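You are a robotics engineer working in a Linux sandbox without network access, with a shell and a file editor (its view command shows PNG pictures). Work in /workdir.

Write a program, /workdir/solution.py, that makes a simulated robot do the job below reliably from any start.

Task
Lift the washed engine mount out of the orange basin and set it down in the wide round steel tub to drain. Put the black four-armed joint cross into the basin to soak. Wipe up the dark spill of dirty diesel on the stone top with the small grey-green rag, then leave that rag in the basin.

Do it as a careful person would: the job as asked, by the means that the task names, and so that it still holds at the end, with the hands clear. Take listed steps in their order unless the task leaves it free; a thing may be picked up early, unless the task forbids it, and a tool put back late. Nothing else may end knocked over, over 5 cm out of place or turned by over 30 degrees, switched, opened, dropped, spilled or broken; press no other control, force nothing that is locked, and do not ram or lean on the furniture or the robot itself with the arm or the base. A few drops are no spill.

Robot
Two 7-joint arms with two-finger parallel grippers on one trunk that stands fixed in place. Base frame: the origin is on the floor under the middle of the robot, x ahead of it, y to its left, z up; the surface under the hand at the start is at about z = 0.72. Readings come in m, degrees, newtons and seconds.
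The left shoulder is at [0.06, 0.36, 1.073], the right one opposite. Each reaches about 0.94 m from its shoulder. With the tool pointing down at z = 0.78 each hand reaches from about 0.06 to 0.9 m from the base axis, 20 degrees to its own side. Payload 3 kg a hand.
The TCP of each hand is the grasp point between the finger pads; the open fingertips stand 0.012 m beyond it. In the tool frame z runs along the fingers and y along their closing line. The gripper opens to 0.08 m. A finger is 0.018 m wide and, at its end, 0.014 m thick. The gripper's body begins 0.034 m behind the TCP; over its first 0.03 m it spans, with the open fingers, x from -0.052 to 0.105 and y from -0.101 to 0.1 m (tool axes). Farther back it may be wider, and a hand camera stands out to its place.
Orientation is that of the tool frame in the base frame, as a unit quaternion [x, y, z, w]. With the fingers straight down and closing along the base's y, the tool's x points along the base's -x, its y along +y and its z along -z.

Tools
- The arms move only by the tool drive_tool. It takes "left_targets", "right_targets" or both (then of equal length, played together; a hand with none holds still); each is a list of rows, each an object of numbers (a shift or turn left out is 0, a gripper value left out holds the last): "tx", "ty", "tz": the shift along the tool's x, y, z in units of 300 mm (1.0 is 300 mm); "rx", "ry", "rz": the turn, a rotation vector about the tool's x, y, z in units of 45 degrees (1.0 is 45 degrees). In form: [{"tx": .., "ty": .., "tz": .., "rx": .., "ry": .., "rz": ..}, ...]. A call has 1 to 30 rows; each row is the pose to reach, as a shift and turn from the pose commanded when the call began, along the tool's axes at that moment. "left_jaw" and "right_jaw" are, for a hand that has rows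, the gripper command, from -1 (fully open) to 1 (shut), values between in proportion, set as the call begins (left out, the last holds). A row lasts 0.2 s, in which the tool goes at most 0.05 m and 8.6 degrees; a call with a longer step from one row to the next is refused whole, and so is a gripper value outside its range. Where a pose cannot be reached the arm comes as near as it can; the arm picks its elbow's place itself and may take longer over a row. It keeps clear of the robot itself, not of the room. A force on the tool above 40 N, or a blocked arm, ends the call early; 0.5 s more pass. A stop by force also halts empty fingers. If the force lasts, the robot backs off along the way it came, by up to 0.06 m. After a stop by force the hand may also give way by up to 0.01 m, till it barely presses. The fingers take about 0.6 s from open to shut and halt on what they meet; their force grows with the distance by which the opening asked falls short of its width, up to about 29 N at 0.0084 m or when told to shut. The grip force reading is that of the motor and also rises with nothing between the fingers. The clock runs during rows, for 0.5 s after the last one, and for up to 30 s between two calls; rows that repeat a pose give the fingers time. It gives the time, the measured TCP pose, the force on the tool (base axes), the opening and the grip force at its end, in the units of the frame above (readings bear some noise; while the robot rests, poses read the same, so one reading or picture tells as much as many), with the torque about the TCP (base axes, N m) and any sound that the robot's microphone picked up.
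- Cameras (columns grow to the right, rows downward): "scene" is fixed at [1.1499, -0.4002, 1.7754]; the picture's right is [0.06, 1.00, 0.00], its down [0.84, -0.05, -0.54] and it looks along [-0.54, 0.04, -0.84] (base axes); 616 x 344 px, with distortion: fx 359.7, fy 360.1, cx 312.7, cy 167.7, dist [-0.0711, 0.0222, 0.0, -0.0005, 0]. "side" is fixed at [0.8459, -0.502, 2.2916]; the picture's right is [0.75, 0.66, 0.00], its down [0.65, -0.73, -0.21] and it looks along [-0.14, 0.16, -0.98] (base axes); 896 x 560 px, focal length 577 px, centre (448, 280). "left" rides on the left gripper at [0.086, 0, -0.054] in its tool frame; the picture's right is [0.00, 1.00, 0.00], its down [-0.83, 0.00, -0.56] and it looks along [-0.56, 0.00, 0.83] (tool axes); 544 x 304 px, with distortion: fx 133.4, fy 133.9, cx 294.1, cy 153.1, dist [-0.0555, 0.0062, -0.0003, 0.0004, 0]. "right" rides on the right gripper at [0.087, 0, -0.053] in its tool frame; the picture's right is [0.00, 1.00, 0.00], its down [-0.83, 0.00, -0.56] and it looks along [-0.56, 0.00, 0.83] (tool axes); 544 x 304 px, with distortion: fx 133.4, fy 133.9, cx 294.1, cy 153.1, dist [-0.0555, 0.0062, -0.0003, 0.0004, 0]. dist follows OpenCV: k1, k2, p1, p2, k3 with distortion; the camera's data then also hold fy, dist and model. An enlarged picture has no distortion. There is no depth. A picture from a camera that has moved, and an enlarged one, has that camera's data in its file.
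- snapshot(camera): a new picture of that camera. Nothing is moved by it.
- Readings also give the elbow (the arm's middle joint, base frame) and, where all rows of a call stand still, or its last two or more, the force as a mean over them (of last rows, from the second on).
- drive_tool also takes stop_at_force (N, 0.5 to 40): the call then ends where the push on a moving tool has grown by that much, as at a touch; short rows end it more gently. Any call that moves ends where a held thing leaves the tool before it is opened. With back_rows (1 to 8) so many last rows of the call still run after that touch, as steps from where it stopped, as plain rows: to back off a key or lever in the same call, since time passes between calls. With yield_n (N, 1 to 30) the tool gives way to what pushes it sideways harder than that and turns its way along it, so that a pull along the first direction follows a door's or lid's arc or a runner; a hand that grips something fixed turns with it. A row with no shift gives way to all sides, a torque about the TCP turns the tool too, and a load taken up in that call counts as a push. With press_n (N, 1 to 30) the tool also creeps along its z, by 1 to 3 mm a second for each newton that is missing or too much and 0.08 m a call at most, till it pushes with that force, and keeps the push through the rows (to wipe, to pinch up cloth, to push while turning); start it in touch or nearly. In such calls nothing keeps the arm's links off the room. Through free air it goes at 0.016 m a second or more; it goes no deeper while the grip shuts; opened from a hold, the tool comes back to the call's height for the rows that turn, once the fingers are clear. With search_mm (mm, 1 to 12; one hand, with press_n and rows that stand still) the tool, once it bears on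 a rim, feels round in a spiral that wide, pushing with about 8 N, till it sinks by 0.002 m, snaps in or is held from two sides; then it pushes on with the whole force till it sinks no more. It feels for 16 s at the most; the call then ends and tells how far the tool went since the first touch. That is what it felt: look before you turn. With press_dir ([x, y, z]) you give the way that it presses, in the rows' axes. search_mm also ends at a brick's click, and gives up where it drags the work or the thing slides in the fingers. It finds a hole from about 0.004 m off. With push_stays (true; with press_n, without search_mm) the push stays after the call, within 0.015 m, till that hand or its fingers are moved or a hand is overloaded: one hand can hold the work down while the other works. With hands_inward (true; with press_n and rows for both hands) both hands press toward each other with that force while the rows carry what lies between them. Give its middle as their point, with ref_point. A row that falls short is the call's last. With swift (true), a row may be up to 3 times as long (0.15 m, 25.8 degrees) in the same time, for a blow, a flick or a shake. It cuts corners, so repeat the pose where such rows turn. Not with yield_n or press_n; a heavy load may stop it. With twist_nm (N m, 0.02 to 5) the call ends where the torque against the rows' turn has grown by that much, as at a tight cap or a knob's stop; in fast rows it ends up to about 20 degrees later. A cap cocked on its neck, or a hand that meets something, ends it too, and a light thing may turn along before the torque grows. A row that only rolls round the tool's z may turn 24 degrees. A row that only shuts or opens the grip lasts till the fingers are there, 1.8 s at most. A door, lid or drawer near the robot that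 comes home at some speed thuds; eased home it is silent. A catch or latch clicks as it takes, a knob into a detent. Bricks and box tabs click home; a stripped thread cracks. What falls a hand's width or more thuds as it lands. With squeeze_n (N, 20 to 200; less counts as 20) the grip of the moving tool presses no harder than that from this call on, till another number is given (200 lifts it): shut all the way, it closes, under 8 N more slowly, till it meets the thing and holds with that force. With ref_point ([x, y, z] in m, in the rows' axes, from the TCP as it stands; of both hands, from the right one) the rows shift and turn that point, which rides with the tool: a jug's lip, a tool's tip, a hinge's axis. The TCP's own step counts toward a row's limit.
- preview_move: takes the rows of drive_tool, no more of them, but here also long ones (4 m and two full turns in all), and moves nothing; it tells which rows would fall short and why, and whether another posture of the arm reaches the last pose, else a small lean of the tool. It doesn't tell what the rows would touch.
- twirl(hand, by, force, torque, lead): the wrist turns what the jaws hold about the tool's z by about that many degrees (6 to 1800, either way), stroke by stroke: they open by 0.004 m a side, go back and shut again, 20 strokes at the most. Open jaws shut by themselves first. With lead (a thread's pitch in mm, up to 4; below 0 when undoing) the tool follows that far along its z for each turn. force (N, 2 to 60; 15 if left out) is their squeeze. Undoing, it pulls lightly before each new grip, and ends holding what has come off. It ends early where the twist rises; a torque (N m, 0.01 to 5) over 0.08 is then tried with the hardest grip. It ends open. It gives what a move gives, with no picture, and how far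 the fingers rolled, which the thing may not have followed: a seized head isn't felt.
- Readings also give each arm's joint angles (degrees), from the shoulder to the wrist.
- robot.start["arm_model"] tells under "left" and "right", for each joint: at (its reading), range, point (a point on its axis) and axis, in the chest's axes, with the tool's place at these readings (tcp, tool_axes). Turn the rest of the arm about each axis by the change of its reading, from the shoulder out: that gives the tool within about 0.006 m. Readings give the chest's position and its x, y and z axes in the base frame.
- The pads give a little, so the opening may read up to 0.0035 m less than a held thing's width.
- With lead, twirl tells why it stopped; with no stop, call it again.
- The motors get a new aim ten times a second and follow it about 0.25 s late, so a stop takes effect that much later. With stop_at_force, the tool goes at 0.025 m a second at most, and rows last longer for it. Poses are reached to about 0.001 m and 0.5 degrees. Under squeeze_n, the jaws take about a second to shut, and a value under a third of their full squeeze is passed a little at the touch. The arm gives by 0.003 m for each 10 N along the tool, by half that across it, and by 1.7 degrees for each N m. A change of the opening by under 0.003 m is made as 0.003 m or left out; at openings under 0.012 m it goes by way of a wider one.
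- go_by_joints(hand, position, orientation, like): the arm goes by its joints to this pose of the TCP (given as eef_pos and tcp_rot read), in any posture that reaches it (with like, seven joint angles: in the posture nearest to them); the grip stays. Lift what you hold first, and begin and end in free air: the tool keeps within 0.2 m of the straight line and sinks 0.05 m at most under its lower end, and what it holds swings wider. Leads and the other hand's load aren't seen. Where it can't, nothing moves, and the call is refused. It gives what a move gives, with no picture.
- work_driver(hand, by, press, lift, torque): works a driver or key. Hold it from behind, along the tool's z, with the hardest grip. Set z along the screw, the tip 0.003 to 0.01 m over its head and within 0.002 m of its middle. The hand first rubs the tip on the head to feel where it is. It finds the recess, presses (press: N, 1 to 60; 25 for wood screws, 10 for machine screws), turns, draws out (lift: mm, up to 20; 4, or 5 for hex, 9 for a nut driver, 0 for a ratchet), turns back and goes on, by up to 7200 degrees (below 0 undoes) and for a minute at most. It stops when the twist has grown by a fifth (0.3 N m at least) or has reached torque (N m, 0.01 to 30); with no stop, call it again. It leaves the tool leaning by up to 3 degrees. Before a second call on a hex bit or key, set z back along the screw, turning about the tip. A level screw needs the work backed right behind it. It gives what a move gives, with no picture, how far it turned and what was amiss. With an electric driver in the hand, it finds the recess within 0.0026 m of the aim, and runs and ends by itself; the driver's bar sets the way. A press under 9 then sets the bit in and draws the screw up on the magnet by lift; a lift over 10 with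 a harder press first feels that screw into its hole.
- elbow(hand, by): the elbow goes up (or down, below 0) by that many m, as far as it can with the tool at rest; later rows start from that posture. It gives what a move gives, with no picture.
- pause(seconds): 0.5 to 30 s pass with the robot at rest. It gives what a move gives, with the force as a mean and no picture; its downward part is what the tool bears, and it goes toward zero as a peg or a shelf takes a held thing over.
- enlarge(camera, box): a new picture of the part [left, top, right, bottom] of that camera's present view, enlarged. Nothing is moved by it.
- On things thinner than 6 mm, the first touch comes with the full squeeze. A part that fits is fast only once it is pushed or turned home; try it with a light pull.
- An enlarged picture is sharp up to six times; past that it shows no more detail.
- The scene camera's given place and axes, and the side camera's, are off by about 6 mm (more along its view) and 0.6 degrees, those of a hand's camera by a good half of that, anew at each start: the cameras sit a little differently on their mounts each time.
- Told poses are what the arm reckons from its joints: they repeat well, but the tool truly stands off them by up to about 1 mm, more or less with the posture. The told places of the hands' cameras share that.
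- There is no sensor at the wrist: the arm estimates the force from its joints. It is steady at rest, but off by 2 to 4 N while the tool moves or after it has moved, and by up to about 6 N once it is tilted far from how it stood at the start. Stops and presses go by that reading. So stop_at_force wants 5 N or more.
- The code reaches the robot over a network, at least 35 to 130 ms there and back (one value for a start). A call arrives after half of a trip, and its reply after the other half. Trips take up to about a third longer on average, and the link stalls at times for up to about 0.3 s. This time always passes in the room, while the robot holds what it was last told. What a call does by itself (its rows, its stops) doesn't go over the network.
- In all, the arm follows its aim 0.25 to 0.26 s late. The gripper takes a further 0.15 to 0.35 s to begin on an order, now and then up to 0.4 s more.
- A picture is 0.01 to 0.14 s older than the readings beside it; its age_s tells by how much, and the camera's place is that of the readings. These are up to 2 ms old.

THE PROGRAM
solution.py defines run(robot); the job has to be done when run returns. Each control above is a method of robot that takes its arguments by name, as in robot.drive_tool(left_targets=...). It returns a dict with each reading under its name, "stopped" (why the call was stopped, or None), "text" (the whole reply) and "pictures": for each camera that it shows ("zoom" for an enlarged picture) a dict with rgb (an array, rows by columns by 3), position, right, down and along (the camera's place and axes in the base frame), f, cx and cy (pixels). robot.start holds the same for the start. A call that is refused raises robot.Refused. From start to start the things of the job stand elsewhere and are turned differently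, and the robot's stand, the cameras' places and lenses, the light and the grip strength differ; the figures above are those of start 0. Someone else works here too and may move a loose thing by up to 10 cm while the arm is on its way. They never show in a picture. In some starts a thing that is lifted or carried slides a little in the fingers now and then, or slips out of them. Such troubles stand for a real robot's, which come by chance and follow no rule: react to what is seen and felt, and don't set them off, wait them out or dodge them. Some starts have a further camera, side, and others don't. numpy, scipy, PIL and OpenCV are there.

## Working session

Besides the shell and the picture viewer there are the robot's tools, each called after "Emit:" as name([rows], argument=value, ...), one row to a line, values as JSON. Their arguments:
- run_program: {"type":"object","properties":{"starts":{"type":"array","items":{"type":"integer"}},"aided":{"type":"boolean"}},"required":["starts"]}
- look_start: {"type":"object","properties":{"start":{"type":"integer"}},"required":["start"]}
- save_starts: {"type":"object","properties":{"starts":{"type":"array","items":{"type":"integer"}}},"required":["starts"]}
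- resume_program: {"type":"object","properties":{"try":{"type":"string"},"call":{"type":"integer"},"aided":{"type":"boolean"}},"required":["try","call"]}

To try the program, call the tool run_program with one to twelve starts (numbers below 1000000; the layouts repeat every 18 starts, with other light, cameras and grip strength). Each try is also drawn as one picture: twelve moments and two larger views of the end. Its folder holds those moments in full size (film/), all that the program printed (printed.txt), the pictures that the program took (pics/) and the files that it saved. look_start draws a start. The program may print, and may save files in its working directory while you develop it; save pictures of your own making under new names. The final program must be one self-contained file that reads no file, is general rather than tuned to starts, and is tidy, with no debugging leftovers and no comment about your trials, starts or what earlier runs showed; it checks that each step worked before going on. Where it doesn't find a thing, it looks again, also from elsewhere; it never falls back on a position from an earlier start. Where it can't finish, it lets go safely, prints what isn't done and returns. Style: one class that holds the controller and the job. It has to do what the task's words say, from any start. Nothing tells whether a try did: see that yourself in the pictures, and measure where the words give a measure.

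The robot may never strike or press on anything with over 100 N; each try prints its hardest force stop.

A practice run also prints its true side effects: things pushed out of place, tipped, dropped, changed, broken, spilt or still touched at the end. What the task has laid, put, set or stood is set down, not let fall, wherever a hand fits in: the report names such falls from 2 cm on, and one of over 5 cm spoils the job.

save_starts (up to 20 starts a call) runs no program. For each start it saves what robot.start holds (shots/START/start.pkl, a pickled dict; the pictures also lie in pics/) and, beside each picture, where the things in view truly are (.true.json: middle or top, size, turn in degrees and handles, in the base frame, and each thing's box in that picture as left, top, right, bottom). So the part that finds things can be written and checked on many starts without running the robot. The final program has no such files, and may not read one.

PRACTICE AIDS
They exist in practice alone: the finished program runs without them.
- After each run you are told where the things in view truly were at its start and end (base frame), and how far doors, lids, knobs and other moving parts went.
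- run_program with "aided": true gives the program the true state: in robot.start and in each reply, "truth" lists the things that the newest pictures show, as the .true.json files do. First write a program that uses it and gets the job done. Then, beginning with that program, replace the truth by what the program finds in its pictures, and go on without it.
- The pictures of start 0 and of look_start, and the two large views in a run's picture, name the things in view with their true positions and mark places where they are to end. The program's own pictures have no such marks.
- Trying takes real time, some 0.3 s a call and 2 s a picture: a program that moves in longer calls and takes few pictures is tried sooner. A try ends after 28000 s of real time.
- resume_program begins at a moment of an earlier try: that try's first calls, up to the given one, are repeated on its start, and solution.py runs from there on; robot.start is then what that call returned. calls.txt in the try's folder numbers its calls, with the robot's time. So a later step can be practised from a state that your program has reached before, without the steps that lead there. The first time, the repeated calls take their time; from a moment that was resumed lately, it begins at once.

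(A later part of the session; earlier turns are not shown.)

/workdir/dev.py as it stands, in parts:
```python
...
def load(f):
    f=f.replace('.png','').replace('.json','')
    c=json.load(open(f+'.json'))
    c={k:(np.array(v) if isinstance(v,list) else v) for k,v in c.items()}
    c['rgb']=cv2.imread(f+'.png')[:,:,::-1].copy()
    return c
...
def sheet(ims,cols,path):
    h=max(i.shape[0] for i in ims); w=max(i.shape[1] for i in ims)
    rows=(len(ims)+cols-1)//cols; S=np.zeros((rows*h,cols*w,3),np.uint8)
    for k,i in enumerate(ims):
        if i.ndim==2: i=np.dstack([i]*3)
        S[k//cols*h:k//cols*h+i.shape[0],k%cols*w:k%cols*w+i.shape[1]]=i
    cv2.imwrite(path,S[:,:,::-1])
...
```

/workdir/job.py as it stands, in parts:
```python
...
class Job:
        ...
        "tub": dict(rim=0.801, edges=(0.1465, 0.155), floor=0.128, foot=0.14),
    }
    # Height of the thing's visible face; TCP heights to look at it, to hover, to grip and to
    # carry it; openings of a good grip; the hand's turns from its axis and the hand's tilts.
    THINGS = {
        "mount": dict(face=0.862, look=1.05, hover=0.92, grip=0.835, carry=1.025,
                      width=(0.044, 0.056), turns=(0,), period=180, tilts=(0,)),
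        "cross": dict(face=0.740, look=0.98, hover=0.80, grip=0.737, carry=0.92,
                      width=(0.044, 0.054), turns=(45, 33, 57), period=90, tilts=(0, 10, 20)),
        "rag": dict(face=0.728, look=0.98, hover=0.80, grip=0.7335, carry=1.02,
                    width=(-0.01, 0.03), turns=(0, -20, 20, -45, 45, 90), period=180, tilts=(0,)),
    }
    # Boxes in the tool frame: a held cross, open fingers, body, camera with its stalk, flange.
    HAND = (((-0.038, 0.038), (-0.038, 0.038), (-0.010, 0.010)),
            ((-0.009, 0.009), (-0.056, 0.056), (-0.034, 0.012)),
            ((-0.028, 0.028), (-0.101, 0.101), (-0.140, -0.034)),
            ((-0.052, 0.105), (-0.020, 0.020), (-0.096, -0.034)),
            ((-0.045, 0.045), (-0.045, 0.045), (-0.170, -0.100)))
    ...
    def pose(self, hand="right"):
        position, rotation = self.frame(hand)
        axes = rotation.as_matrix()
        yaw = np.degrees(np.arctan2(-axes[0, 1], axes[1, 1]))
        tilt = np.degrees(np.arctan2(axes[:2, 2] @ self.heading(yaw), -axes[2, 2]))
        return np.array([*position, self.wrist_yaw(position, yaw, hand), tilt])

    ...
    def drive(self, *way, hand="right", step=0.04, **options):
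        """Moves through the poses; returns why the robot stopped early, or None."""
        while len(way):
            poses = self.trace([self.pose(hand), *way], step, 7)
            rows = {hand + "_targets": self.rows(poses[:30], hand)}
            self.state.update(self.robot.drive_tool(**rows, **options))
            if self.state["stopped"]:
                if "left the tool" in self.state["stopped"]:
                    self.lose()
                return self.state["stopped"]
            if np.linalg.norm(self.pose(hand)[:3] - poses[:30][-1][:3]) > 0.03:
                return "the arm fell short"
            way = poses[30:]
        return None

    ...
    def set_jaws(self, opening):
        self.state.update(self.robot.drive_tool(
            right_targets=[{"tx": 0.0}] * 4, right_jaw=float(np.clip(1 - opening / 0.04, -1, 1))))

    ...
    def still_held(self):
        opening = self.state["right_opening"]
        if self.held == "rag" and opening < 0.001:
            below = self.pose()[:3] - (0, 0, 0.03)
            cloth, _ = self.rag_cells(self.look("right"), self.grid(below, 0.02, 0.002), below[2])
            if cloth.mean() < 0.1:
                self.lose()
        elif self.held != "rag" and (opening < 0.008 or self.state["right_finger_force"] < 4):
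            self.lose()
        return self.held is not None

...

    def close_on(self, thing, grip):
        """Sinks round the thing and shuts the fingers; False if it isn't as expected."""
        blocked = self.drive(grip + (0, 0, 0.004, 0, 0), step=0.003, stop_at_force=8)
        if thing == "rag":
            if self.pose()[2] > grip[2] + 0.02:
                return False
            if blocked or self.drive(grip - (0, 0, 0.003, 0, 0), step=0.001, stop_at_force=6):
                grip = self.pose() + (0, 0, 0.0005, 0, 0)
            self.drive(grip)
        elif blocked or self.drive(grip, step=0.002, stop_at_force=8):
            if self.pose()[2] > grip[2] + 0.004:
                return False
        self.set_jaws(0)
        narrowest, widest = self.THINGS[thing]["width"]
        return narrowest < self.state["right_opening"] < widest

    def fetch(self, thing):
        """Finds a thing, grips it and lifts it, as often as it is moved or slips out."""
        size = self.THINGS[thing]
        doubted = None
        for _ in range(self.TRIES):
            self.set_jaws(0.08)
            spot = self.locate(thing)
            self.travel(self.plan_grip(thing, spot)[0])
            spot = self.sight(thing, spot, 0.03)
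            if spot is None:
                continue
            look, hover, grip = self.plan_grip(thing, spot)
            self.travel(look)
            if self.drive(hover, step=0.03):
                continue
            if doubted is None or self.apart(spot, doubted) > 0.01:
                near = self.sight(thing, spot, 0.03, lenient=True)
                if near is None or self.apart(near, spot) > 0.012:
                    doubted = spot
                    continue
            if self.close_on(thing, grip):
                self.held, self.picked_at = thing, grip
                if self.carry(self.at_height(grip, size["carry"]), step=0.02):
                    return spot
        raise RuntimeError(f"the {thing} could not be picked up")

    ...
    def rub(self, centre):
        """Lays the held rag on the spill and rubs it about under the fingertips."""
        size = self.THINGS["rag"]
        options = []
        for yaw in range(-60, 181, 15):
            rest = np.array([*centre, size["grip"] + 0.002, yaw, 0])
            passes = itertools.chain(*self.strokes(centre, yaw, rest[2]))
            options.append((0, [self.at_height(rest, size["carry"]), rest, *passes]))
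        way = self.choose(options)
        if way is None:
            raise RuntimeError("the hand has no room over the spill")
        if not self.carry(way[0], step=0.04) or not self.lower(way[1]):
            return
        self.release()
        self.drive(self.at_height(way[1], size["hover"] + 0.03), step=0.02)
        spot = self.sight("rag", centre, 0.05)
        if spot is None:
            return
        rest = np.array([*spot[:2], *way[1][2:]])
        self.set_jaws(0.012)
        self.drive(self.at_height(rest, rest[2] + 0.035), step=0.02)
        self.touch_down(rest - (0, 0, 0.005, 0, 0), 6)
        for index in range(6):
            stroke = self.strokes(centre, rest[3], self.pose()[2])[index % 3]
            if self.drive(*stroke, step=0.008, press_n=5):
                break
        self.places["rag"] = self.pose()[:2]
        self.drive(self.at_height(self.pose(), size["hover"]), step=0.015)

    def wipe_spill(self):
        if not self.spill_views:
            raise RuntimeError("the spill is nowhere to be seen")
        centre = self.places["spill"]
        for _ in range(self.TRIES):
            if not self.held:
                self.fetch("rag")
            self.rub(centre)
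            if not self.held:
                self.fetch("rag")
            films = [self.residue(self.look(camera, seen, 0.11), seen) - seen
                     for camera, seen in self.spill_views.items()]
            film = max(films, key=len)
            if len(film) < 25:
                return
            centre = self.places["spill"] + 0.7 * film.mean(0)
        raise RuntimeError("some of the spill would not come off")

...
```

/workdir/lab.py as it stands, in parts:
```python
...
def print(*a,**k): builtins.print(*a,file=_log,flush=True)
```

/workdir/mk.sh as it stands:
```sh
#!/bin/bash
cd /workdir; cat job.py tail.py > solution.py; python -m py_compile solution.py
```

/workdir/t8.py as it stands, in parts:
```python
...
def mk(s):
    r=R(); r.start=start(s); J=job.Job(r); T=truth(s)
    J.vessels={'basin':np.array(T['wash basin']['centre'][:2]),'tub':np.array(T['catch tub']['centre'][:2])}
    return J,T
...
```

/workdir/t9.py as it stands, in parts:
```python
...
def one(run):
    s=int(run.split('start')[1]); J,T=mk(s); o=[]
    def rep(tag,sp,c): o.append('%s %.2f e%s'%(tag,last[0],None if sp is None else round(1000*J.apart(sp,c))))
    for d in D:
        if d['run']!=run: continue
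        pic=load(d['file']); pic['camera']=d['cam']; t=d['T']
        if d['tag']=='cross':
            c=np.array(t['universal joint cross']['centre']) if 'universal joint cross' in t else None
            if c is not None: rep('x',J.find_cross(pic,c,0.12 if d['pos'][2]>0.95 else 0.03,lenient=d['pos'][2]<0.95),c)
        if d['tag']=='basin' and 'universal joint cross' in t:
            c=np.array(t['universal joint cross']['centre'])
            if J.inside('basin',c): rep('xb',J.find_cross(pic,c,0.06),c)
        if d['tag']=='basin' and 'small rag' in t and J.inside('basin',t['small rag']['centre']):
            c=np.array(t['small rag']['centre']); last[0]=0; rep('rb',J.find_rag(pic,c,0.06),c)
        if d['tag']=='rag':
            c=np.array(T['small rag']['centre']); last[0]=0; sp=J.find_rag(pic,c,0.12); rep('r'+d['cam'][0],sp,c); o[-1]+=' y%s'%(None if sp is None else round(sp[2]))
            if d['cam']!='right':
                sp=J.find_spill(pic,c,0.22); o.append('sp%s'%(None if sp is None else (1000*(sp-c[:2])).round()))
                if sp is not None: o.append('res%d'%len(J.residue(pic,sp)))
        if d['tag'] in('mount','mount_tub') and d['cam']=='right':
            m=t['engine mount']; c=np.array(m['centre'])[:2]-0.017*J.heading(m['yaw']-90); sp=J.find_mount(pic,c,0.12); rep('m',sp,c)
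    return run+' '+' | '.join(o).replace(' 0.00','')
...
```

View /workdir/v/s.png

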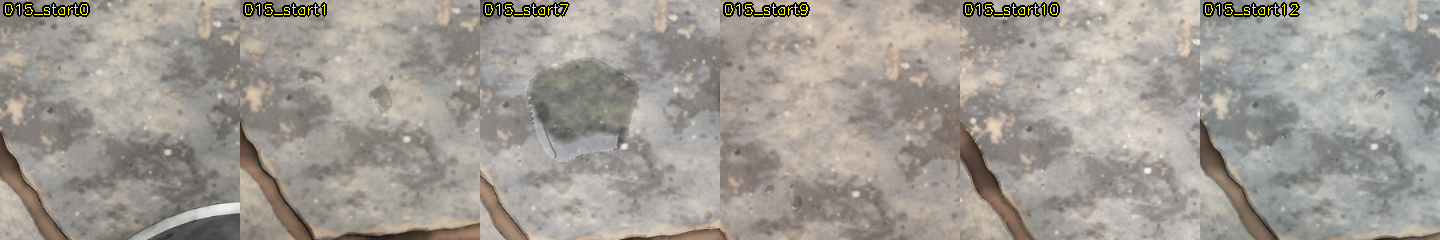

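```bash
cd /workdir && grep -n -i 'limit\|40 N\|force' runs/015_start12/calls.txt | cut -c1-260 | head -20; ls runs/015_start7/pics | head -40 | tr '\n' ' '; grep -n 'set_jaws 0 ' runs/015_*/log.txt | sed 's/.*start/s/; s/:.*o=/ /' | tr '\n' ';'; grep -n 'F=\[[^]]*, [0-9][0-9]\.[0-9]\]' runs/015_start12/log.txt | cut -c1-250; sed -n 66,72p runs/015_start0/log.txt | cut -c1-200
```

```text
000_left.json 000_left.png 000_right.json 000_right.png 000_scene.json 000_scene.png 000_side.json 000_side.png 002_zoom.json 002_zoom.png 003_zoom.json 003_zoom.png 004_zoom.json 004_zoom.png 006_right.json 006_right.png 009_right.json 009_right.png 012_zoom.json 012_zoom.png 016_zoom.json 016_zoom.png 020_zoom.json 020_zoom.png 029_scene.json 029_scene.png 030_left.json 030_left.png 035_scene.json 035_scene.png 036_left.json 036_left.png 039_zoom.json 039_zoom.png 043_zoom.json 043_zoom.png 046_zoom.json 046_zoom.png 049_zoom.json 049_zoom.png s0/log.txt 0.0501 g=29.4;s0/log.txt 0.0493 g=29.1;s0/log.txt 0.0042 g=29.5;s0/log.txt 0.0047 g=29.0;s1/log.txt 0.0499 g=29.1;s1/log.txt 0.0496 g=28.8;s1/log.txt 0.0045 g=28.4;s1/log.txt 0.0045 g=29.1;s10/log.txt 0.05 g=32.7;s10/log.txt 0.0494 g=32.9;s10/log.txt 0.0046 g=33.1;s10/log.txt 0.0048 g=33.5;s12/log.txt 0.0499 g=29.0;s12/log.txt 0.0494 g=29.2;s12/log.txt 0.0043 g=29.0;s12/log.txt 0.006 g=2.7;s7/log.txt 0.0501 g=30.8;s7/log.txt 0.0552 g=31.7;s7/log.txt 0.0552 g=30.7;s7/log.txt 0.0552 g=31.0;s7/log.txt 0.0552 g=30.6;s7/log.txt 0.0552 g=30.9;s7/log.txt 0.0552 g=30.8;s9/log.txt 0.0502 g=40.0;s9/log.txt 0.0492 g=39.3;s9/log.txt 0.004 g=40.0;s9/log.txt 0.0043 g=39.9;    > locate cross 
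      drive [0.420,0.000,1.120,0,0]  -> None | t=56.3 p=[0.419,-0.001,1.119,-0.,0.229] F=[0.3, -1.2, -0.8] o=0.08 g=0.1
      best_match  -> [0.332,[0.546,-0.032,10.]]
      find_cross <pic right> [0.480,0.000] [0.210,0.220]  -> None
      drive [0.420,-0.330,1.120,0,0]  -> None | t=59.2 p=[0.421,-0.33,1.119,0.23,0.116] F=[1.3, 0.6, 1.0] o=0.08 g=0.1
      best_match  -> [0.700,[0.349,-0.366,70.]]
      find_cross <pic right> [0.480,-0.330] [0.210,0.220]  -> [0.349,-0.366,70.]
```

```bash
cd /workdir && grep -n -B5 -A6 'o=0.006 g=2.7' runs/015_start12/log.txt | cut -c1-250; sed -n 100,112p runs/015_start12/calls.txt | cut -c1-200; cat > t6.py <<'E'
from dev import *
ims=[cv2.imread('runs/015_start7/pics/%s_zoom.png'%k)[:,:,::-1] for k in('049','053')]
sheet(ims,2,'v/a.png')
E
ls runs/015_start7/pics | sed -n 41,48p; python t6.py
```

```text
172-    drive [0.407,-0.081,0.8,29.204,0.] step=0.030 -> None | t=190.3 p=[0.408,-0.082,0.8,29.184,0.164] F=[-1.3, -0.8, 0.7] o=0.0799 g=0.0
173-    find_rag <pic right> [0.407,-0.081,29.204] 0.030 lenient=True -> [0.405,-0.083,30.26]
174-    drive [0.407,-0.081,0.738,29.204,0.] step=0.003 stop_at_force=8 -> None | t=195.1 p=[0.408,-0.081,0.738,29.184,-0.169] F=[0.2, -0.1, 1.4] o=0.0799 g=0.1
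175-    drive [0.407,-0.081,0.731,29.204,0.] step=0.001 stop_at_force=6 -> None | t=197.3 p=[0.407,-0.082,0.733,29.073,0.] F=[-1.4, -0.1, 6.0] o=0.0797 g=0.1
176-    drive [0.407,-0.081,0.734,29.204,0.]  -> None | t=198.1 p=[0.407,-0.082,0.733,28.962,-0.111] F=[-0.5, -1.8, 4.4] o=0.0799 g=0.4
177:    set_jaws 0  -> None | t=199.8 p=[0.407,-0.082,0.733,29.073,0.082] F=[0.3, -0.2, 0.8] o=0.006 g=2.7
178-    drive [0.407,-0.081,1.02,29.204,0.] step=0.020 -> None | t=203.4 p=[0.408,-0.082,1.02,29.073,0.058] F=[0.4, -2.1, 0.6] o=0.0043 g=29.1
179-    still_held   -> True
180-  < fetch  -> [0.407,-0.081,29.204]
181-  residue <pic left> [0.399,-0.073]  -> []
182-  residue <pic scene> [0.427,-0.071]  -> []
183-  residue <pic side> [0.385,-0.063]  -> []
100 187.6 s drive_tool
101 187.7 s enlarge
102 187.8 s preview_move
103 188.5 s drive_tool
104 190.3 s drive_tool
105 190.4 s enlarge
106 195.1 s drive_tool
107 197.3 s drive_tool
108 198.1 s drive_tool
109 199.8 s drive_tool
110 203.4 s drive_tool
111 203.4 s enlarge
112 203.5 s enlarge
054_zoom.json
054_zoom.png
062_zoom.json
062_zoom.png
065_zoom.json
065_zoom.png
070_zoom.json
070_zoom.png[ WARN:0@0.012] global loadsave.cpp:275 findDecoder imread_('runs/015_start7/pics/053_zoom.png'): can't open/read file: check file path/integrity
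Traceback (most recent call last):
  File "/workdir/t6.py", line 2, in <module>
    ims=[cv2.imread('runs/015_start7/pics/%s_zoom.png'%k)[:,:,::-1] for k in('049','053')]
         ~~~~~~~~~~~~~~~~~~~~~~~~~~~~~~~~~~~~~~~~~~~~~~~~^^^^^^^^^^
TypeError: 'NoneType' object is not subscriptable
```

View /workdir/v/a.png

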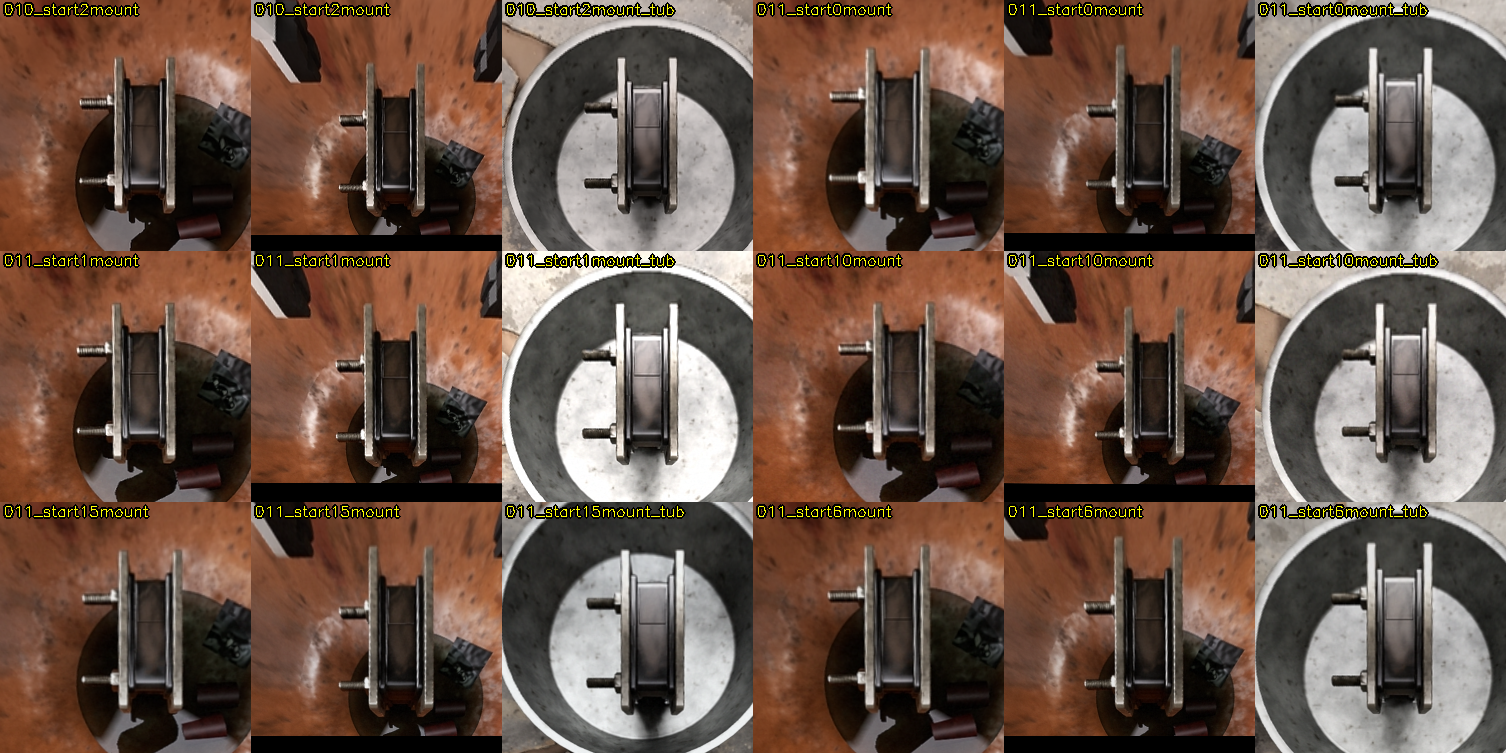

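```bash
cd /workdir && sed -i "s/'053'/'054'/" t6.py && python t6.py
```

```text
(no output)
```

View /workdir/v/a.png

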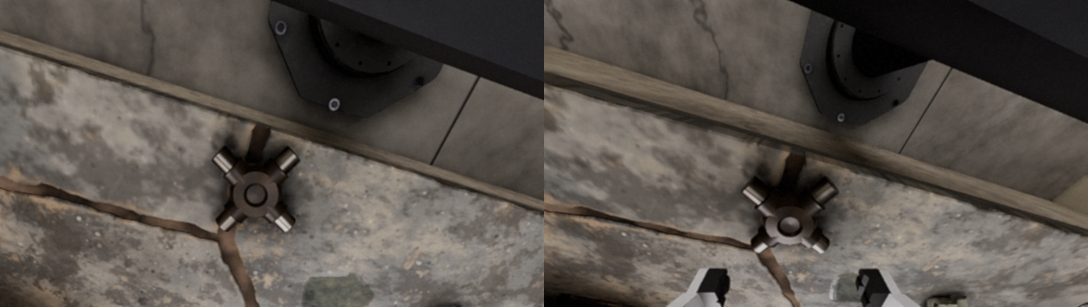

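```bash
cd /workdir && python - <<'E'
s=open('job.py').read()
a=s.index("    def close_on(self"); b=s.index("    def fetch(self")
s=s[:a]+'''    def close_on(self, thing, grip):
        """Sinks round the thing and shuts the fingers; False if it isn't as expected."""
        if not self.drive(grip + (0, 0, 0.005, 0, 0), step=0.003, stop_at_force=8):
            self.drive(grip, step=0.0015, stop_at_force=6)
        if self.pose()[2] > grip[2] + (0.02 if thing == "rag" else 0.004):
            return False
        self.set_jaws(0)
        narrowest, widest = self.THINGS[thing]["width"]
        return narrowest < self.state["right_opening"] < widest

'''+s[b:]
s=s.replace('''        self.state.update(self.robot.drive_tool(
            right_targets=[{"tx": 0.0}] * 4, right_jaw=float(np.clip(1 - opening / 0.04, -1, 1))))
''','''        jaw = float(np.clip(1 - opening / 0.04, -1, 1))
        for _ in range(3):
            self.state.update(self.robot.drive_tool(right_targets=[{"tx": 0.0}] * 4, right_jaw=jaw))
            if not self.state["stopped"]:
                return
''')
s=s.replace("width=(0.044, 0.054), turns=(45","width=(0.040, 0.064), turns=(45")
s=s.replace("grip=0.7335","grip=0.7338")
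s=s.replace("for index in range(6):","for index in range(10):")
s=s.replace('''        for _ in range(self.TRIES):
            if not self.held:
                self.fetch("rag")
            self.rub(centre)''','''        for attempt in range(self.TRIES):
            if not self.held:
                self.fetch("rag")
            self.rub(centre)''')
s=s.replace("if len(film) < 25:","if len(film) < (5 if attempt == 0 else 25):")
open('job.py','w').write(s)
s=open('tail.py').read()
s=s.replace("""g={S['right_finger_force']}\"""","""g={S['right_finger_force']}" + (' JAWSTOP passed its limit' if name == 'set_jaws' and S['stopped'] else '')""")
open('tail.py','w').write(s)
import json,glob
m=json.load(open(sorted(glob.glob('runs/011_start6/z*.json'))[-1]))
for t in m['truth']:
    if t['name'] in('small rag','wash basin'): print({k:(v if len(str(v))<60 else '..') for k,v in t.items()})
E
./mk.sh
```

```text
{'name': 'wash basin', 'centre': [0.709, -0.62, 0.789], 'size': [0.445, 0.445, 0.138], 'yaw': -90.0, 'tilt': 0, 'foot_top_z': [0.72, 0.858]}
{'name': 'small rag', 'centre': [0.708, -0.573, 0.74], 'corners': '..', 'top_z': 0.758, 'own_corners': '..', 'lies_open': 0.19}
```

Emit:
run_program(starts=[7,2,3,5,6,8,11,13,14,15,16,17])

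```text
start 7: the program ran to its end; ended at 370 s after 181 calls; force stops 0; side effects: none; picture: runs/016_start7/film.png
truly, at the start (base frame, m): engine mount middle [0.717, -0.467, 0.793], turned 120.0 degrees; catch tub middle [0.8, -0.08, 0.76], turned -90.0 degrees; universal joint cross middle [0.301, -0.194, 0.733], turned -30.0 degrees; wash basin middle [0.67, -0.47, 0.789], turned -90.0 degrees; small rag middle [0.422, 0.075, 0.729], its own corners [[0.389, 0.035, 0.72], [0.391, 0.035, 0.72], [0.39, 0.034, 0.723], [0.39, 0.038, 0.728]], 23% lying open; emery paper middle [0.607, -0.442, 0.734], its own corners [[0.601, -0.472, 0.724], [0.638, -0.439, 0.724], [0.612, -0.413, 0.724], [0.575, -0.446, 0.73]], 82% lying open
truly, at the end (base frame, m): engine mount middle [0.797, -0.057, 0.793], turned -180.0 degrees; catch tub middle [0.8, -0.08, 0.76], turned -90.0 degrees; universal joint cross middle [0.715, -0.49, 0.737], turned -34.0 degrees; wash basin middle [0.67, -0.47, 0.789], turned -90.0 degrees; small rag middle [0.672, -0.421, 0.736], its own corners [[0.629, -0.437, 0.733], [0.621, -0.445, 0.736], [0.621, -0.444, 0.737], [0.621, -0.432, 0.742]], 18% lying open
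truly, parts that move: ball stud turns from 0 (shut) to 22 (open) degrees: -0 at the start, -0 to -0 on the way, -0 at the end

start 2: the program ran to its end; ended at 363 s after 165 calls; force stops 0; side effects: none; picture: runs/016_start2/film.png
truly, at the start (base frame, m): engine mount middle [0.667, -0.631, 0.793], turned 120.0 degrees; catch tub middle [0.675, -0.213, 0.76], turned -2.0 degrees; universal joint cross middle [0.451, -0.314, 0.733], turned 0.0 degrees; wash basin middle [0.62, -0.634, 0.789], turned -90.0 degrees; small rag middle [0.472, 0.025, 0.729], its own corners [[0.439, -0.015, 0.72], [0.441, -0.015, 0.72], [0.44, -0.016, 0.723], [0.44, -0.012, 0.728]], 23% lying open; mount bracket middle [0.6, 0.132, 0.745], turned -90.0 degrees
truly, at the end (base frame, m): engine mount middle [0.676, -0.192, 0.793], turned -180.0 degrees; catch tub middle [0.675, -0.213, 0.76], turned -2.0 degrees; universal joint cross middle [0.655, -0.639, 0.737], turned -45.0 degrees; wash basin middle [0.62, -0.634, 0.789], turned -90.0 degrees; small rag middle [0.612, -0.572, 0.739], its own corners [[0.629, -0.62, 0.745], [0.63, -0.619, 0.746], [0.629, -0.621, 0.746], [0.627, -0.624, 0.748]], 19% lying open; pebble middle [0.534, 0.671, 0.952], turned 42.0 degrees

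start 3: the program ran to its end; ended at 243 s after 128 calls; force stops 0; side effects: none; picture: runs/016_start3/film.png
truly, at the start (base frame, m): engine mount middle [0.617, -0.657, 0.793], turned 120.0 degrees; catch tub middle [0.7, -0.27, 0.76], turned -90.0 degrees; universal joint cross middle [0.388, -0.344, 0.733], turned 155.0 degrees; wash basin middle [0.57, -0.66, 0.789], turned -90.0 degrees; small rag middle [0.422, 0.025, 0.729], its own corners [[0.389, -0.015, 0.72], [0.391, -0.015, 0.72], [0.39, -0.016, 0.723], [0.39, -0.012, 0.728]], 23% lying open; stud nut middle [0.61, -0.62, 0.832], turned 120.0 degrees; emery paper middle [0.507, -0.632, 0.734], its own corners [[0.501, -0.662, 0.724], [0.538, -0.629, 0.724], [0.512, -0.603, 0.724], [0.475, -0.636, 0.73]], 85% lying open; mount bracket middle [0.55, 0.106, 0.745], turned -90.0 degrees; stud nut middle [0.646, -0.682, 0.832], turned 120.0 degrees
truly, at the end (base frame, m): engine mount middle [0.701, -0.251, 0.793], turned 180.0 degrees; catch tub middle [0.7, -0.27, 0.76], turned -90.0 degrees; universal joint cross middle [0.608, -0.672, 0.737], turned 135.0 degrees; wash basin middle [0.57, -0.66, 0.789], turned -90.0 degrees; small rag middle [0.57, -0.607, 0.739], its own corners [[0.594, -0.656, 0.749], [0.598, -0.653, 0.749], [0.597, -0.654, 0.749], [0.589, -0.658, 0.751]], 19% lying open; pebble middle [0.484, 0.671, 0.952], turned 42.0 degrees

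start 5: the program ran to its end; ended at 258 s after 130 calls; force stops 0; side effects: none; picture: runs/016_start5/film.png
truly, at the start (base frame, m): engine mount middle [0.617, -0.46, 0.793], turned 120.0 degrees; catch tub middle [0.704, -0.02, 0.76], turned 90.0 degrees; universal joint cross middle [0.34, -0.273, 0.733], turned -90.0 degrees; wash basin middle [0.57, -0.463, 0.789], turned -90.0 degrees; small rag middle [0.422, 0.025, 0.729], its own corners [[0.389, -0.015, 0.72], [0.391, -0.015, 0.72], [0.39, -0.016, 0.723], [0.39, -0.012, 0.728]], 23% lying open; stud nut middle [0.61, -0.423, 0.832], turned 120.0 degrees; emery paper middle [0.508, -0.436, 0.734], its own corners [[0.501, -0.465, 0.724], [0.538, -0.432, 0.724], [0.512, -0.406, 0.724], [0.475, -0.439, 0.73]], 83% lying open; stud nut middle [0.646, -0.485, 0.832], turned 120.0 degrees; wash rag middle [0.529, -0.554, 0.733], its own corners [[0.5, -0.582, 0.75], [0.561, -0.584, 0.741], [0.559, -0.524, 0.724], [0.497, -0.523, 0.729]], 96% lying open
truly, at the end (base frame, m): engine mount middle [0.7, -0.009, 0.793], turned 180.0 degrees; catch tub middle [0.704, -0.02, 0.76], turned 90.0 degrees; universal joint cross middle [0.607, -0.483, 0.737], turned -45.0 degrees; wash basin middle [0.57, -0.463, 0.789], turned -90.0 degrees; small rag middle [0.571, -0.419, 0.741], its own corners [[0.598, -0.464, 0.747], [0.599, -0.463, 0.748], [0.598, -0.464, 0.749], [0.589, -0.47, 0.75]], 18% lying open; pebble middle [0.484, 0.671, 0.952], turned 42.0 degrees; emery paper middle [0.508, -0.436, 0.734], its own corners [[0.501, -0.465, 0.724], [0.538, -0.432, 0.724], [0.512, -0.406, 0.724], [0.475, -0.439, 0.73]], 83% lying open; mount bracket middle [0.55, 0.303, 0.745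], turned -90.0 degrees; wash rag middle [0.529, -0.554, 0.733], its own corners [[0.5, -0.582, 0.75], [0.561, -0.584, 0.741], [0.559, -0.524, 0.724], [0.497, -0.523, 0.729]], 96% lying open

start 6: the program ran to its end; ended at 363 s after 169 calls; force stops 0; side effects: none; picture: runs/016_start6/film.png
truly, at the start (base frame, m): engine mount middle [0.756, -0.617, 0.793], turned 120.0 degrees; catch tub middle [0.674, -0.148, 0.76], turned 90.0 degrees; universal joint cross middle [0.39, -0.54, 0.733], turned 111.0 degrees; wash basin middle [0.709, -0.62, 0.789], turned -90.0 degrees; small rag middle [0.422, -0.075, 0.729], its own corners [[0.389, -0.115, 0.72], [0.391, -0.115, 0.72], [0.39, -0.116, 0.723], [0.39, -0.112, 0.728]], 23% lying open; mount bracket middle [0.689, 0.147, 0.745], turned -90.0 degrees
truly, at the end (base frame, m): engine mount middle [0.674, -0.128, 0.793], turned 180.0 degrees; catch tub middle [0.674, -0.148, 0.76], turned 90.0 degrees; universal joint cross middle [0.749, -0.634, 0.737], turned 135.0 degrees; wash basin middle [0.709, -0.62, 0.789], turned -90.0 degrees; small rag middle [0.708, -0.573, 0.741], its own corners [[0.735, -0.618, 0.748], [0.737, -0.616, 0.749], [0.735, -0.618, 0.749], [0.727, -0.624, 0.749]], 18% lying open; pebble middle [0.484, 0.571, 0.952], turned 42.0 degrees; big rag middle [0.48, 0.683, 0.956], its own corners [[0.397, 0.683, 0.945], [0.396, 0.683, 0.945], [0.395, 0.684, 0.946], [0.397, 0.684, 0.949]], 21% lying open; open spanner middle [0.558, 0.666, 0.948], turned 178.0 degrees

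start 8: the program ran to its end; ended at 357 s after 169 calls; force stops 0; side effects: none; picture: runs/016_start8/film.png
truly, at the start (base frame, m): engine mount middle [0.753, -0.467, 0.793], turned 120.0 degrees; catch tub middle [0.731, -0.036, 0.76], turned 170.0 degrees; universal joint cross middle [0.354, -0.286, 0.733], turned 138.0 degrees; wash basin middle [0.706, -0.47, 0.789], turned -90.0 degrees; small rag middle [0.472, 0.075, 0.729], its own corners [[0.439, 0.035, 0.72], [0.441, 0.035, 0.72], [0.44, 0.034, 0.723], [0.44, 0.038, 0.728]], 23% lying open
truly, at the end (base frame, m): engine mount middle [0.733, -0.012, 0.793], turned -180.0 degrees; catch tub middle [0.731, -0.036, 0.76], turned 169.0 degrees; universal joint cross middle [0.746, -0.48, 0.737], turned 91.0 degrees; wash basin middle [0.706, -0.47, 0.789], turned -90.0 degrees; small rag middle [0.712, -0.419, 0.739], its own corners [[0.666, -0.447, 0.729], [0.666, -0.447, 0.73], [0.665, -0.444, 0.737], [0.663, -0.405, 0.756]], 21% lying open

start 11: the program ran to its end; ended at 271 s after 144 calls; force stops 0; side effects: none; picture: runs/016_start11/film.png
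truly, at the start (base frame, m): engine mount middle [0.617, -0.549, 0.793], turned 120.0 degrees; catch tub middle [0.7, -0.162, 0.76], turned -90.0 degrees; universal joint cross middle [0.364, -0.239, 0.733], turned -77.0 degrees; wash basin middle [0.57, -0.552, 0.789], turned -90.0 degrees; small rag middle [0.422, 0.025, 0.729], its own corners [[0.389, -0.015, 0.72], [0.391, -0.015, 0.72], [0.39, -0.016, 0.723], [0.39, -0.012, 0.728]], 23% lying open; stud nut middle [0.61, -0.512, 0.832], turned 120.0 degrees; mount bracket middle [0.55, 0.215, 0.745], turned -90.0 degrees
truly, at the end (base frame, m): engine mount middle [0.701, -0.14, 0.793], turned 180.0 degrees; catch tub middle [0.7, -0.162, 0.76], turned -90.0 degrees; universal joint cross middle [0.614, -0.563, 0.737], turned -45.0 degrees; wash basin middle [0.57, -0.552, 0.789], turned -90.0 degrees; small rag middle [0.573, -0.503, 0.74], its own corners [[0.6, -0.548, 0.749], [0.601, -0.547, 0.75], [0.597, -0.552, 0.749], [0.59, -0.556, 0.748]], 18% lying open; pebble middle [0.484, 0.671, 0.952], turned 42.0 degrees; emery paper middle [0.507, -0.525, 0.734], its own corners [[0.501, -0.554, 0.724], [0.538, -0.521, 0.724], [0.512, -0.495, 0.724], [0.475, -0.528, 0.73]], 82% lying open

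start 13: the program ran to its end; ended at 246 s after 128 calls; force stops 0; side effects: none; picture: runs/016_start13/film.png
truly, at the start (base frame, m): engine mount middle [0.667, -0.607, 0.793], turned 120.0 degrees; catch tub middle [0.75, -0.22, 0.76], turned -90.0 degrees; universal joint cross middle [0.485, -0.267, 0.733], turned -22.0 degrees; wash basin middle [0.62, -0.61, 0.789], turned -90.0 degrees; small rag middle [0.472, 0.025, 0.729], its own corners [[0.439, -0.015, 0.72], [0.441, -0.015, 0.72], [0.44, -0.016, 0.723], [0.44, -0.012, 0.728]], 23% lying open; stud nut middle [0.66, -0.57, 0.832], turned 120.0 degrees; emery paper middle [0.557, -0.583, 0.734], its own corners [[0.551, -0.612, 0.724], [0.588, -0.579, 0.724], [0.562, -0.553, 0.724], [0.525, -0.586, 0.73]], 83% lying open; stud nut middle [0.696, -0.632, 0.832], turned 120.0 degrees
truly, at the end (base frame, m): engine mount middle [0.749, -0.205, 0.793], turned 180.0 degrees; catch tub middle [0.75, -0.22, 0.76], turned -90.0 degrees; universal joint cross middle [0.659, -0.627, 0.737], turned -45.0 degrees; wash basin middle [0.62, -0.61, 0.789], turned -90.0 degrees; small rag middle [0.619, -0.565, 0.743], its own corners [[0.647, -0.61, 0.749], [0.648, -0.609, 0.749], [0.643, -0.617, 0.75], [0.637, -0.618, 0.752]], 18% lying open; pebble middle [0.534, 0.671, 0.952], turned 42.0 degrees

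start 14: the program ran to its end; ended at 248 s after 130 calls; force stops 0; side effects: none; picture: runs/016_start14/film.png
truly, at the start (base frame, m): engine mount middle [0.617, -0.519, 0.793], turned 120.0 degrees; catch tub middle [0.7, -0.132, 0.76], turned -90.0 degrees; universal joint cross middle [0.34, -0.332, 0.733], turned -90.0 degrees; wash basin middle [0.57, -0.522, 0.789], turned -90.0 degrees; small rag middle [0.422, -0.025, 0.729], its own corners [[0.389, -0.065, 0.72], [0.391, -0.065, 0.72], [0.39, -0.066, 0.723], [0.39, -0.062, 0.728]], 23% lying open; stud nut middle [0.61, -0.482, 0.832], turned 120.0 degrees; mount bracket middle [0.55, 0.245, 0.745], turned -90.0 degrees; emery paper middle [0.507, -0.495, 0.734], its own corners [[0.501, -0.524, 0.724], [0.538, -0.491, 0.724], [0.512, -0.465, 0.724], [0.475, -0.498, 0.73]], 82% lying open; stud nut middle [0.646, -0.544, 0.832], turned 120.0 degrees
truly, at the end (base frame, m): engine mount middle [0.698, -0.12, 0.793], turned -180.0 degrees; catch tub middle [0.7, -0.132, 0.76], turned -90.0 degrees; universal joint cross middle [0.607, -0.54, 0.737], turned -45.0 degrees; wash basin middle [0.57, -0.522, 0.789], turned -90.0 degrees; small rag middle [0.568, -0.478, 0.741], its own corners [[0.596, -0.523, 0.749], [0.597, -0.521, 0.749], [0.595, -0.523, 0.75], [0.591, -0.527, 0.751]], 17% lying open; pebble middle [0.484, 0.621, 0.952], turned 42.0 degrees; emery paper middle [0.507, -0.495, 0.734], its own corners [[0.501, -0.524, 0.724], [0.538, -0.491, 0.724], [0.512, -0.465, 0.724], [0.475, -0.498, 0.73]], 82% lying open

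start 15: the program ran to its end; ended at 60 s after 37 calls; force stops 0; side effects: none; picture: runs/016_start15/film.png
truly, at the start (base frame, m): engine mount middle [0.748, -0.467, 0.793], turned 120.0 degrees; catch tub middle [0.831, -0.08, 0.76], turned -90.0 degrees; universal joint cross middle [0.328, -0.387, 0.733], turned 111.0 degrees; wash basin middle [0.701, -0.47, 0.789], turned -90.0 degrees; small rag middle [0.422, 0.075, 0.729], its own corners [[0.389, 0.035, 0.72], [0.391, 0.035, 0.72], [0.39, 0.034, 0.723], [0.39, 0.038, 0.728]], 23% lying open
truly, at the end (base frame, m): engine mount middle [0.812, -0.073, 0.793], turned 180.0 degrees; catch tub middle [0.831, -0.08, 0.76], turned -90.0 degrees; universal joint cross middle [0.328, -0.387, 0.733], turned 111.0 degrees; wash basin middle [0.701, -0.47, 0.789], turned -90.0 degrees; small rag middle [0.422, 0.075, 0.729], its own corners [[0.389, 0.035, 0.72], [0.391, 0.035, 0.72], [0.39, 0.034, 0.723], [0.39, 0.038, 0.728]], 23% lying open
truly, parts that move: ball stud turns from 0 (shut) to 22 (open) degrees: -0 at the start, -0 to -0 on the way, -0 at the end
Stopped, as the hand could not move freely: the arm fell short. Not done: set the engine mount down in the tub; put the joint cross into the basin; wipe up the spill; leave the rag in the basin.

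start 16: the program ran to its end; ended at 769 s after 315 calls; force stops 0; side effects: none; picture: runs/016_start16/film.png
truly, at the start (base frame, m): engine mount middle [0.742, -0.567, 0.793], turned 120.0 degrees; catch tub middle [0.825, -0.18, 0.76], turned -90.0 degrees; universal joint cross middle [0.358, -0.508, 0.733], turned -34.0 degrees; wash basin middle [0.695, -0.57, 0.789], turned -90.0 degrees; small rag middle [0.422, -0.025, 0.729], its own corners [[0.389, -0.065, 0.72], [0.391, -0.065, 0.72], [0.39, -0.066, 0.723], [0.39, -0.062, 0.728]], 23% lying open; stud nut middle [0.735, -0.53, 0.832], turned 120.0 degrees
truly, at the end (base frame, m): engine mount middle [0.823, -0.167, 0.793], turned 180.0 degrees; catch tub middle [0.825, -0.18, 0.76], turned -90.0 degrees; universal joint cross middle [0.734, -0.586, 0.737], turned -45.0 degrees; wash basin middle [0.695, -0.57, 0.789], turned -90.0 degrees; small rag middle [0.36, -0.181, 0.73], its own corners [[0.322, -0.221, 0.721], [0.323, -0.221, 0.72], [0.332, -0.229, 0.72], [0.333, -0.229, 0.725]], 18% lying open; pebble middle [0.484, 0.621, 0.952], turned 42.0 degrees
Stopped, as some of the spill would not come off. Not done: wipe up the spill; leave the rag in the basin.

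start 17: the program ran to its end; ended at 111 s after 61 calls; force stops 0; side effects: none; picture: runs/016_start17/film.png
truly, at the start (base frame, m): engine mount middle [0.617, -0.645, 0.793], turned 120.0 degrees; catch tub middle [0.708, -0.181, 0.76], turned -5.0 degrees; universal joint cross middle [0.341, -0.334, 0.733], turned 166.0 degrees; wash basin middle [0.57, -0.648, 0.789], turned -90.0 degrees; small rag middle [0.422, -0.025, 0.729], its own corners [[0.389, -0.065, 0.72], [0.391, -0.065, 0.72], [0.39, -0.066, 0.723], [0.39, -0.062, 0.728]], 23% lying open; stud nut middle [0.61, -0.608, 0.832], turned 120.0 degrees; mount bracket middle [0.55, 0.119, 0.745], turned -90.0 degrees; stud nut middle [0.646, -0.67, 0.832], turned 120.0 degrees; emery paper middle [0.507, -0.621, 0.734], its own corners [[0.5, -0.65, 0.724], [0.538, -0.617, 0.724], [0.513, -0.591, 0.724], [0.475, -0.624, 0.73]], 85% lying open
truly, at the end (base frame, m): engine mount middle [0.7, -0.168, 0.793], turned -180.0 degrees; catch tub middle [0.708, -0.181, 0.76], turned -5.0 degrees; universal joint cross middle [0.341, -0.334, 0.733], turned 166.0 degrees; wash basin middle [0.57, -0.648, 0.789], turned -90.0 degrees; small rag middle [0.422, -0.025, 0.729], its own corners [[0.389, -0.065, 0.72], [0.391, -0.065, 0.72], [0.39, -0.066, 0.723], [0.39, -0.062, 0.728]], 23% lying open; pebble middle [0.484, 0.621, 0.952], turned 42.0 degrees
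Stopped, as the mount is nowhere to be seen. Not done: set the engine mount down in the tub; put the joint cross into the basin; wipe up the spill; leave the rag in the basin.
```

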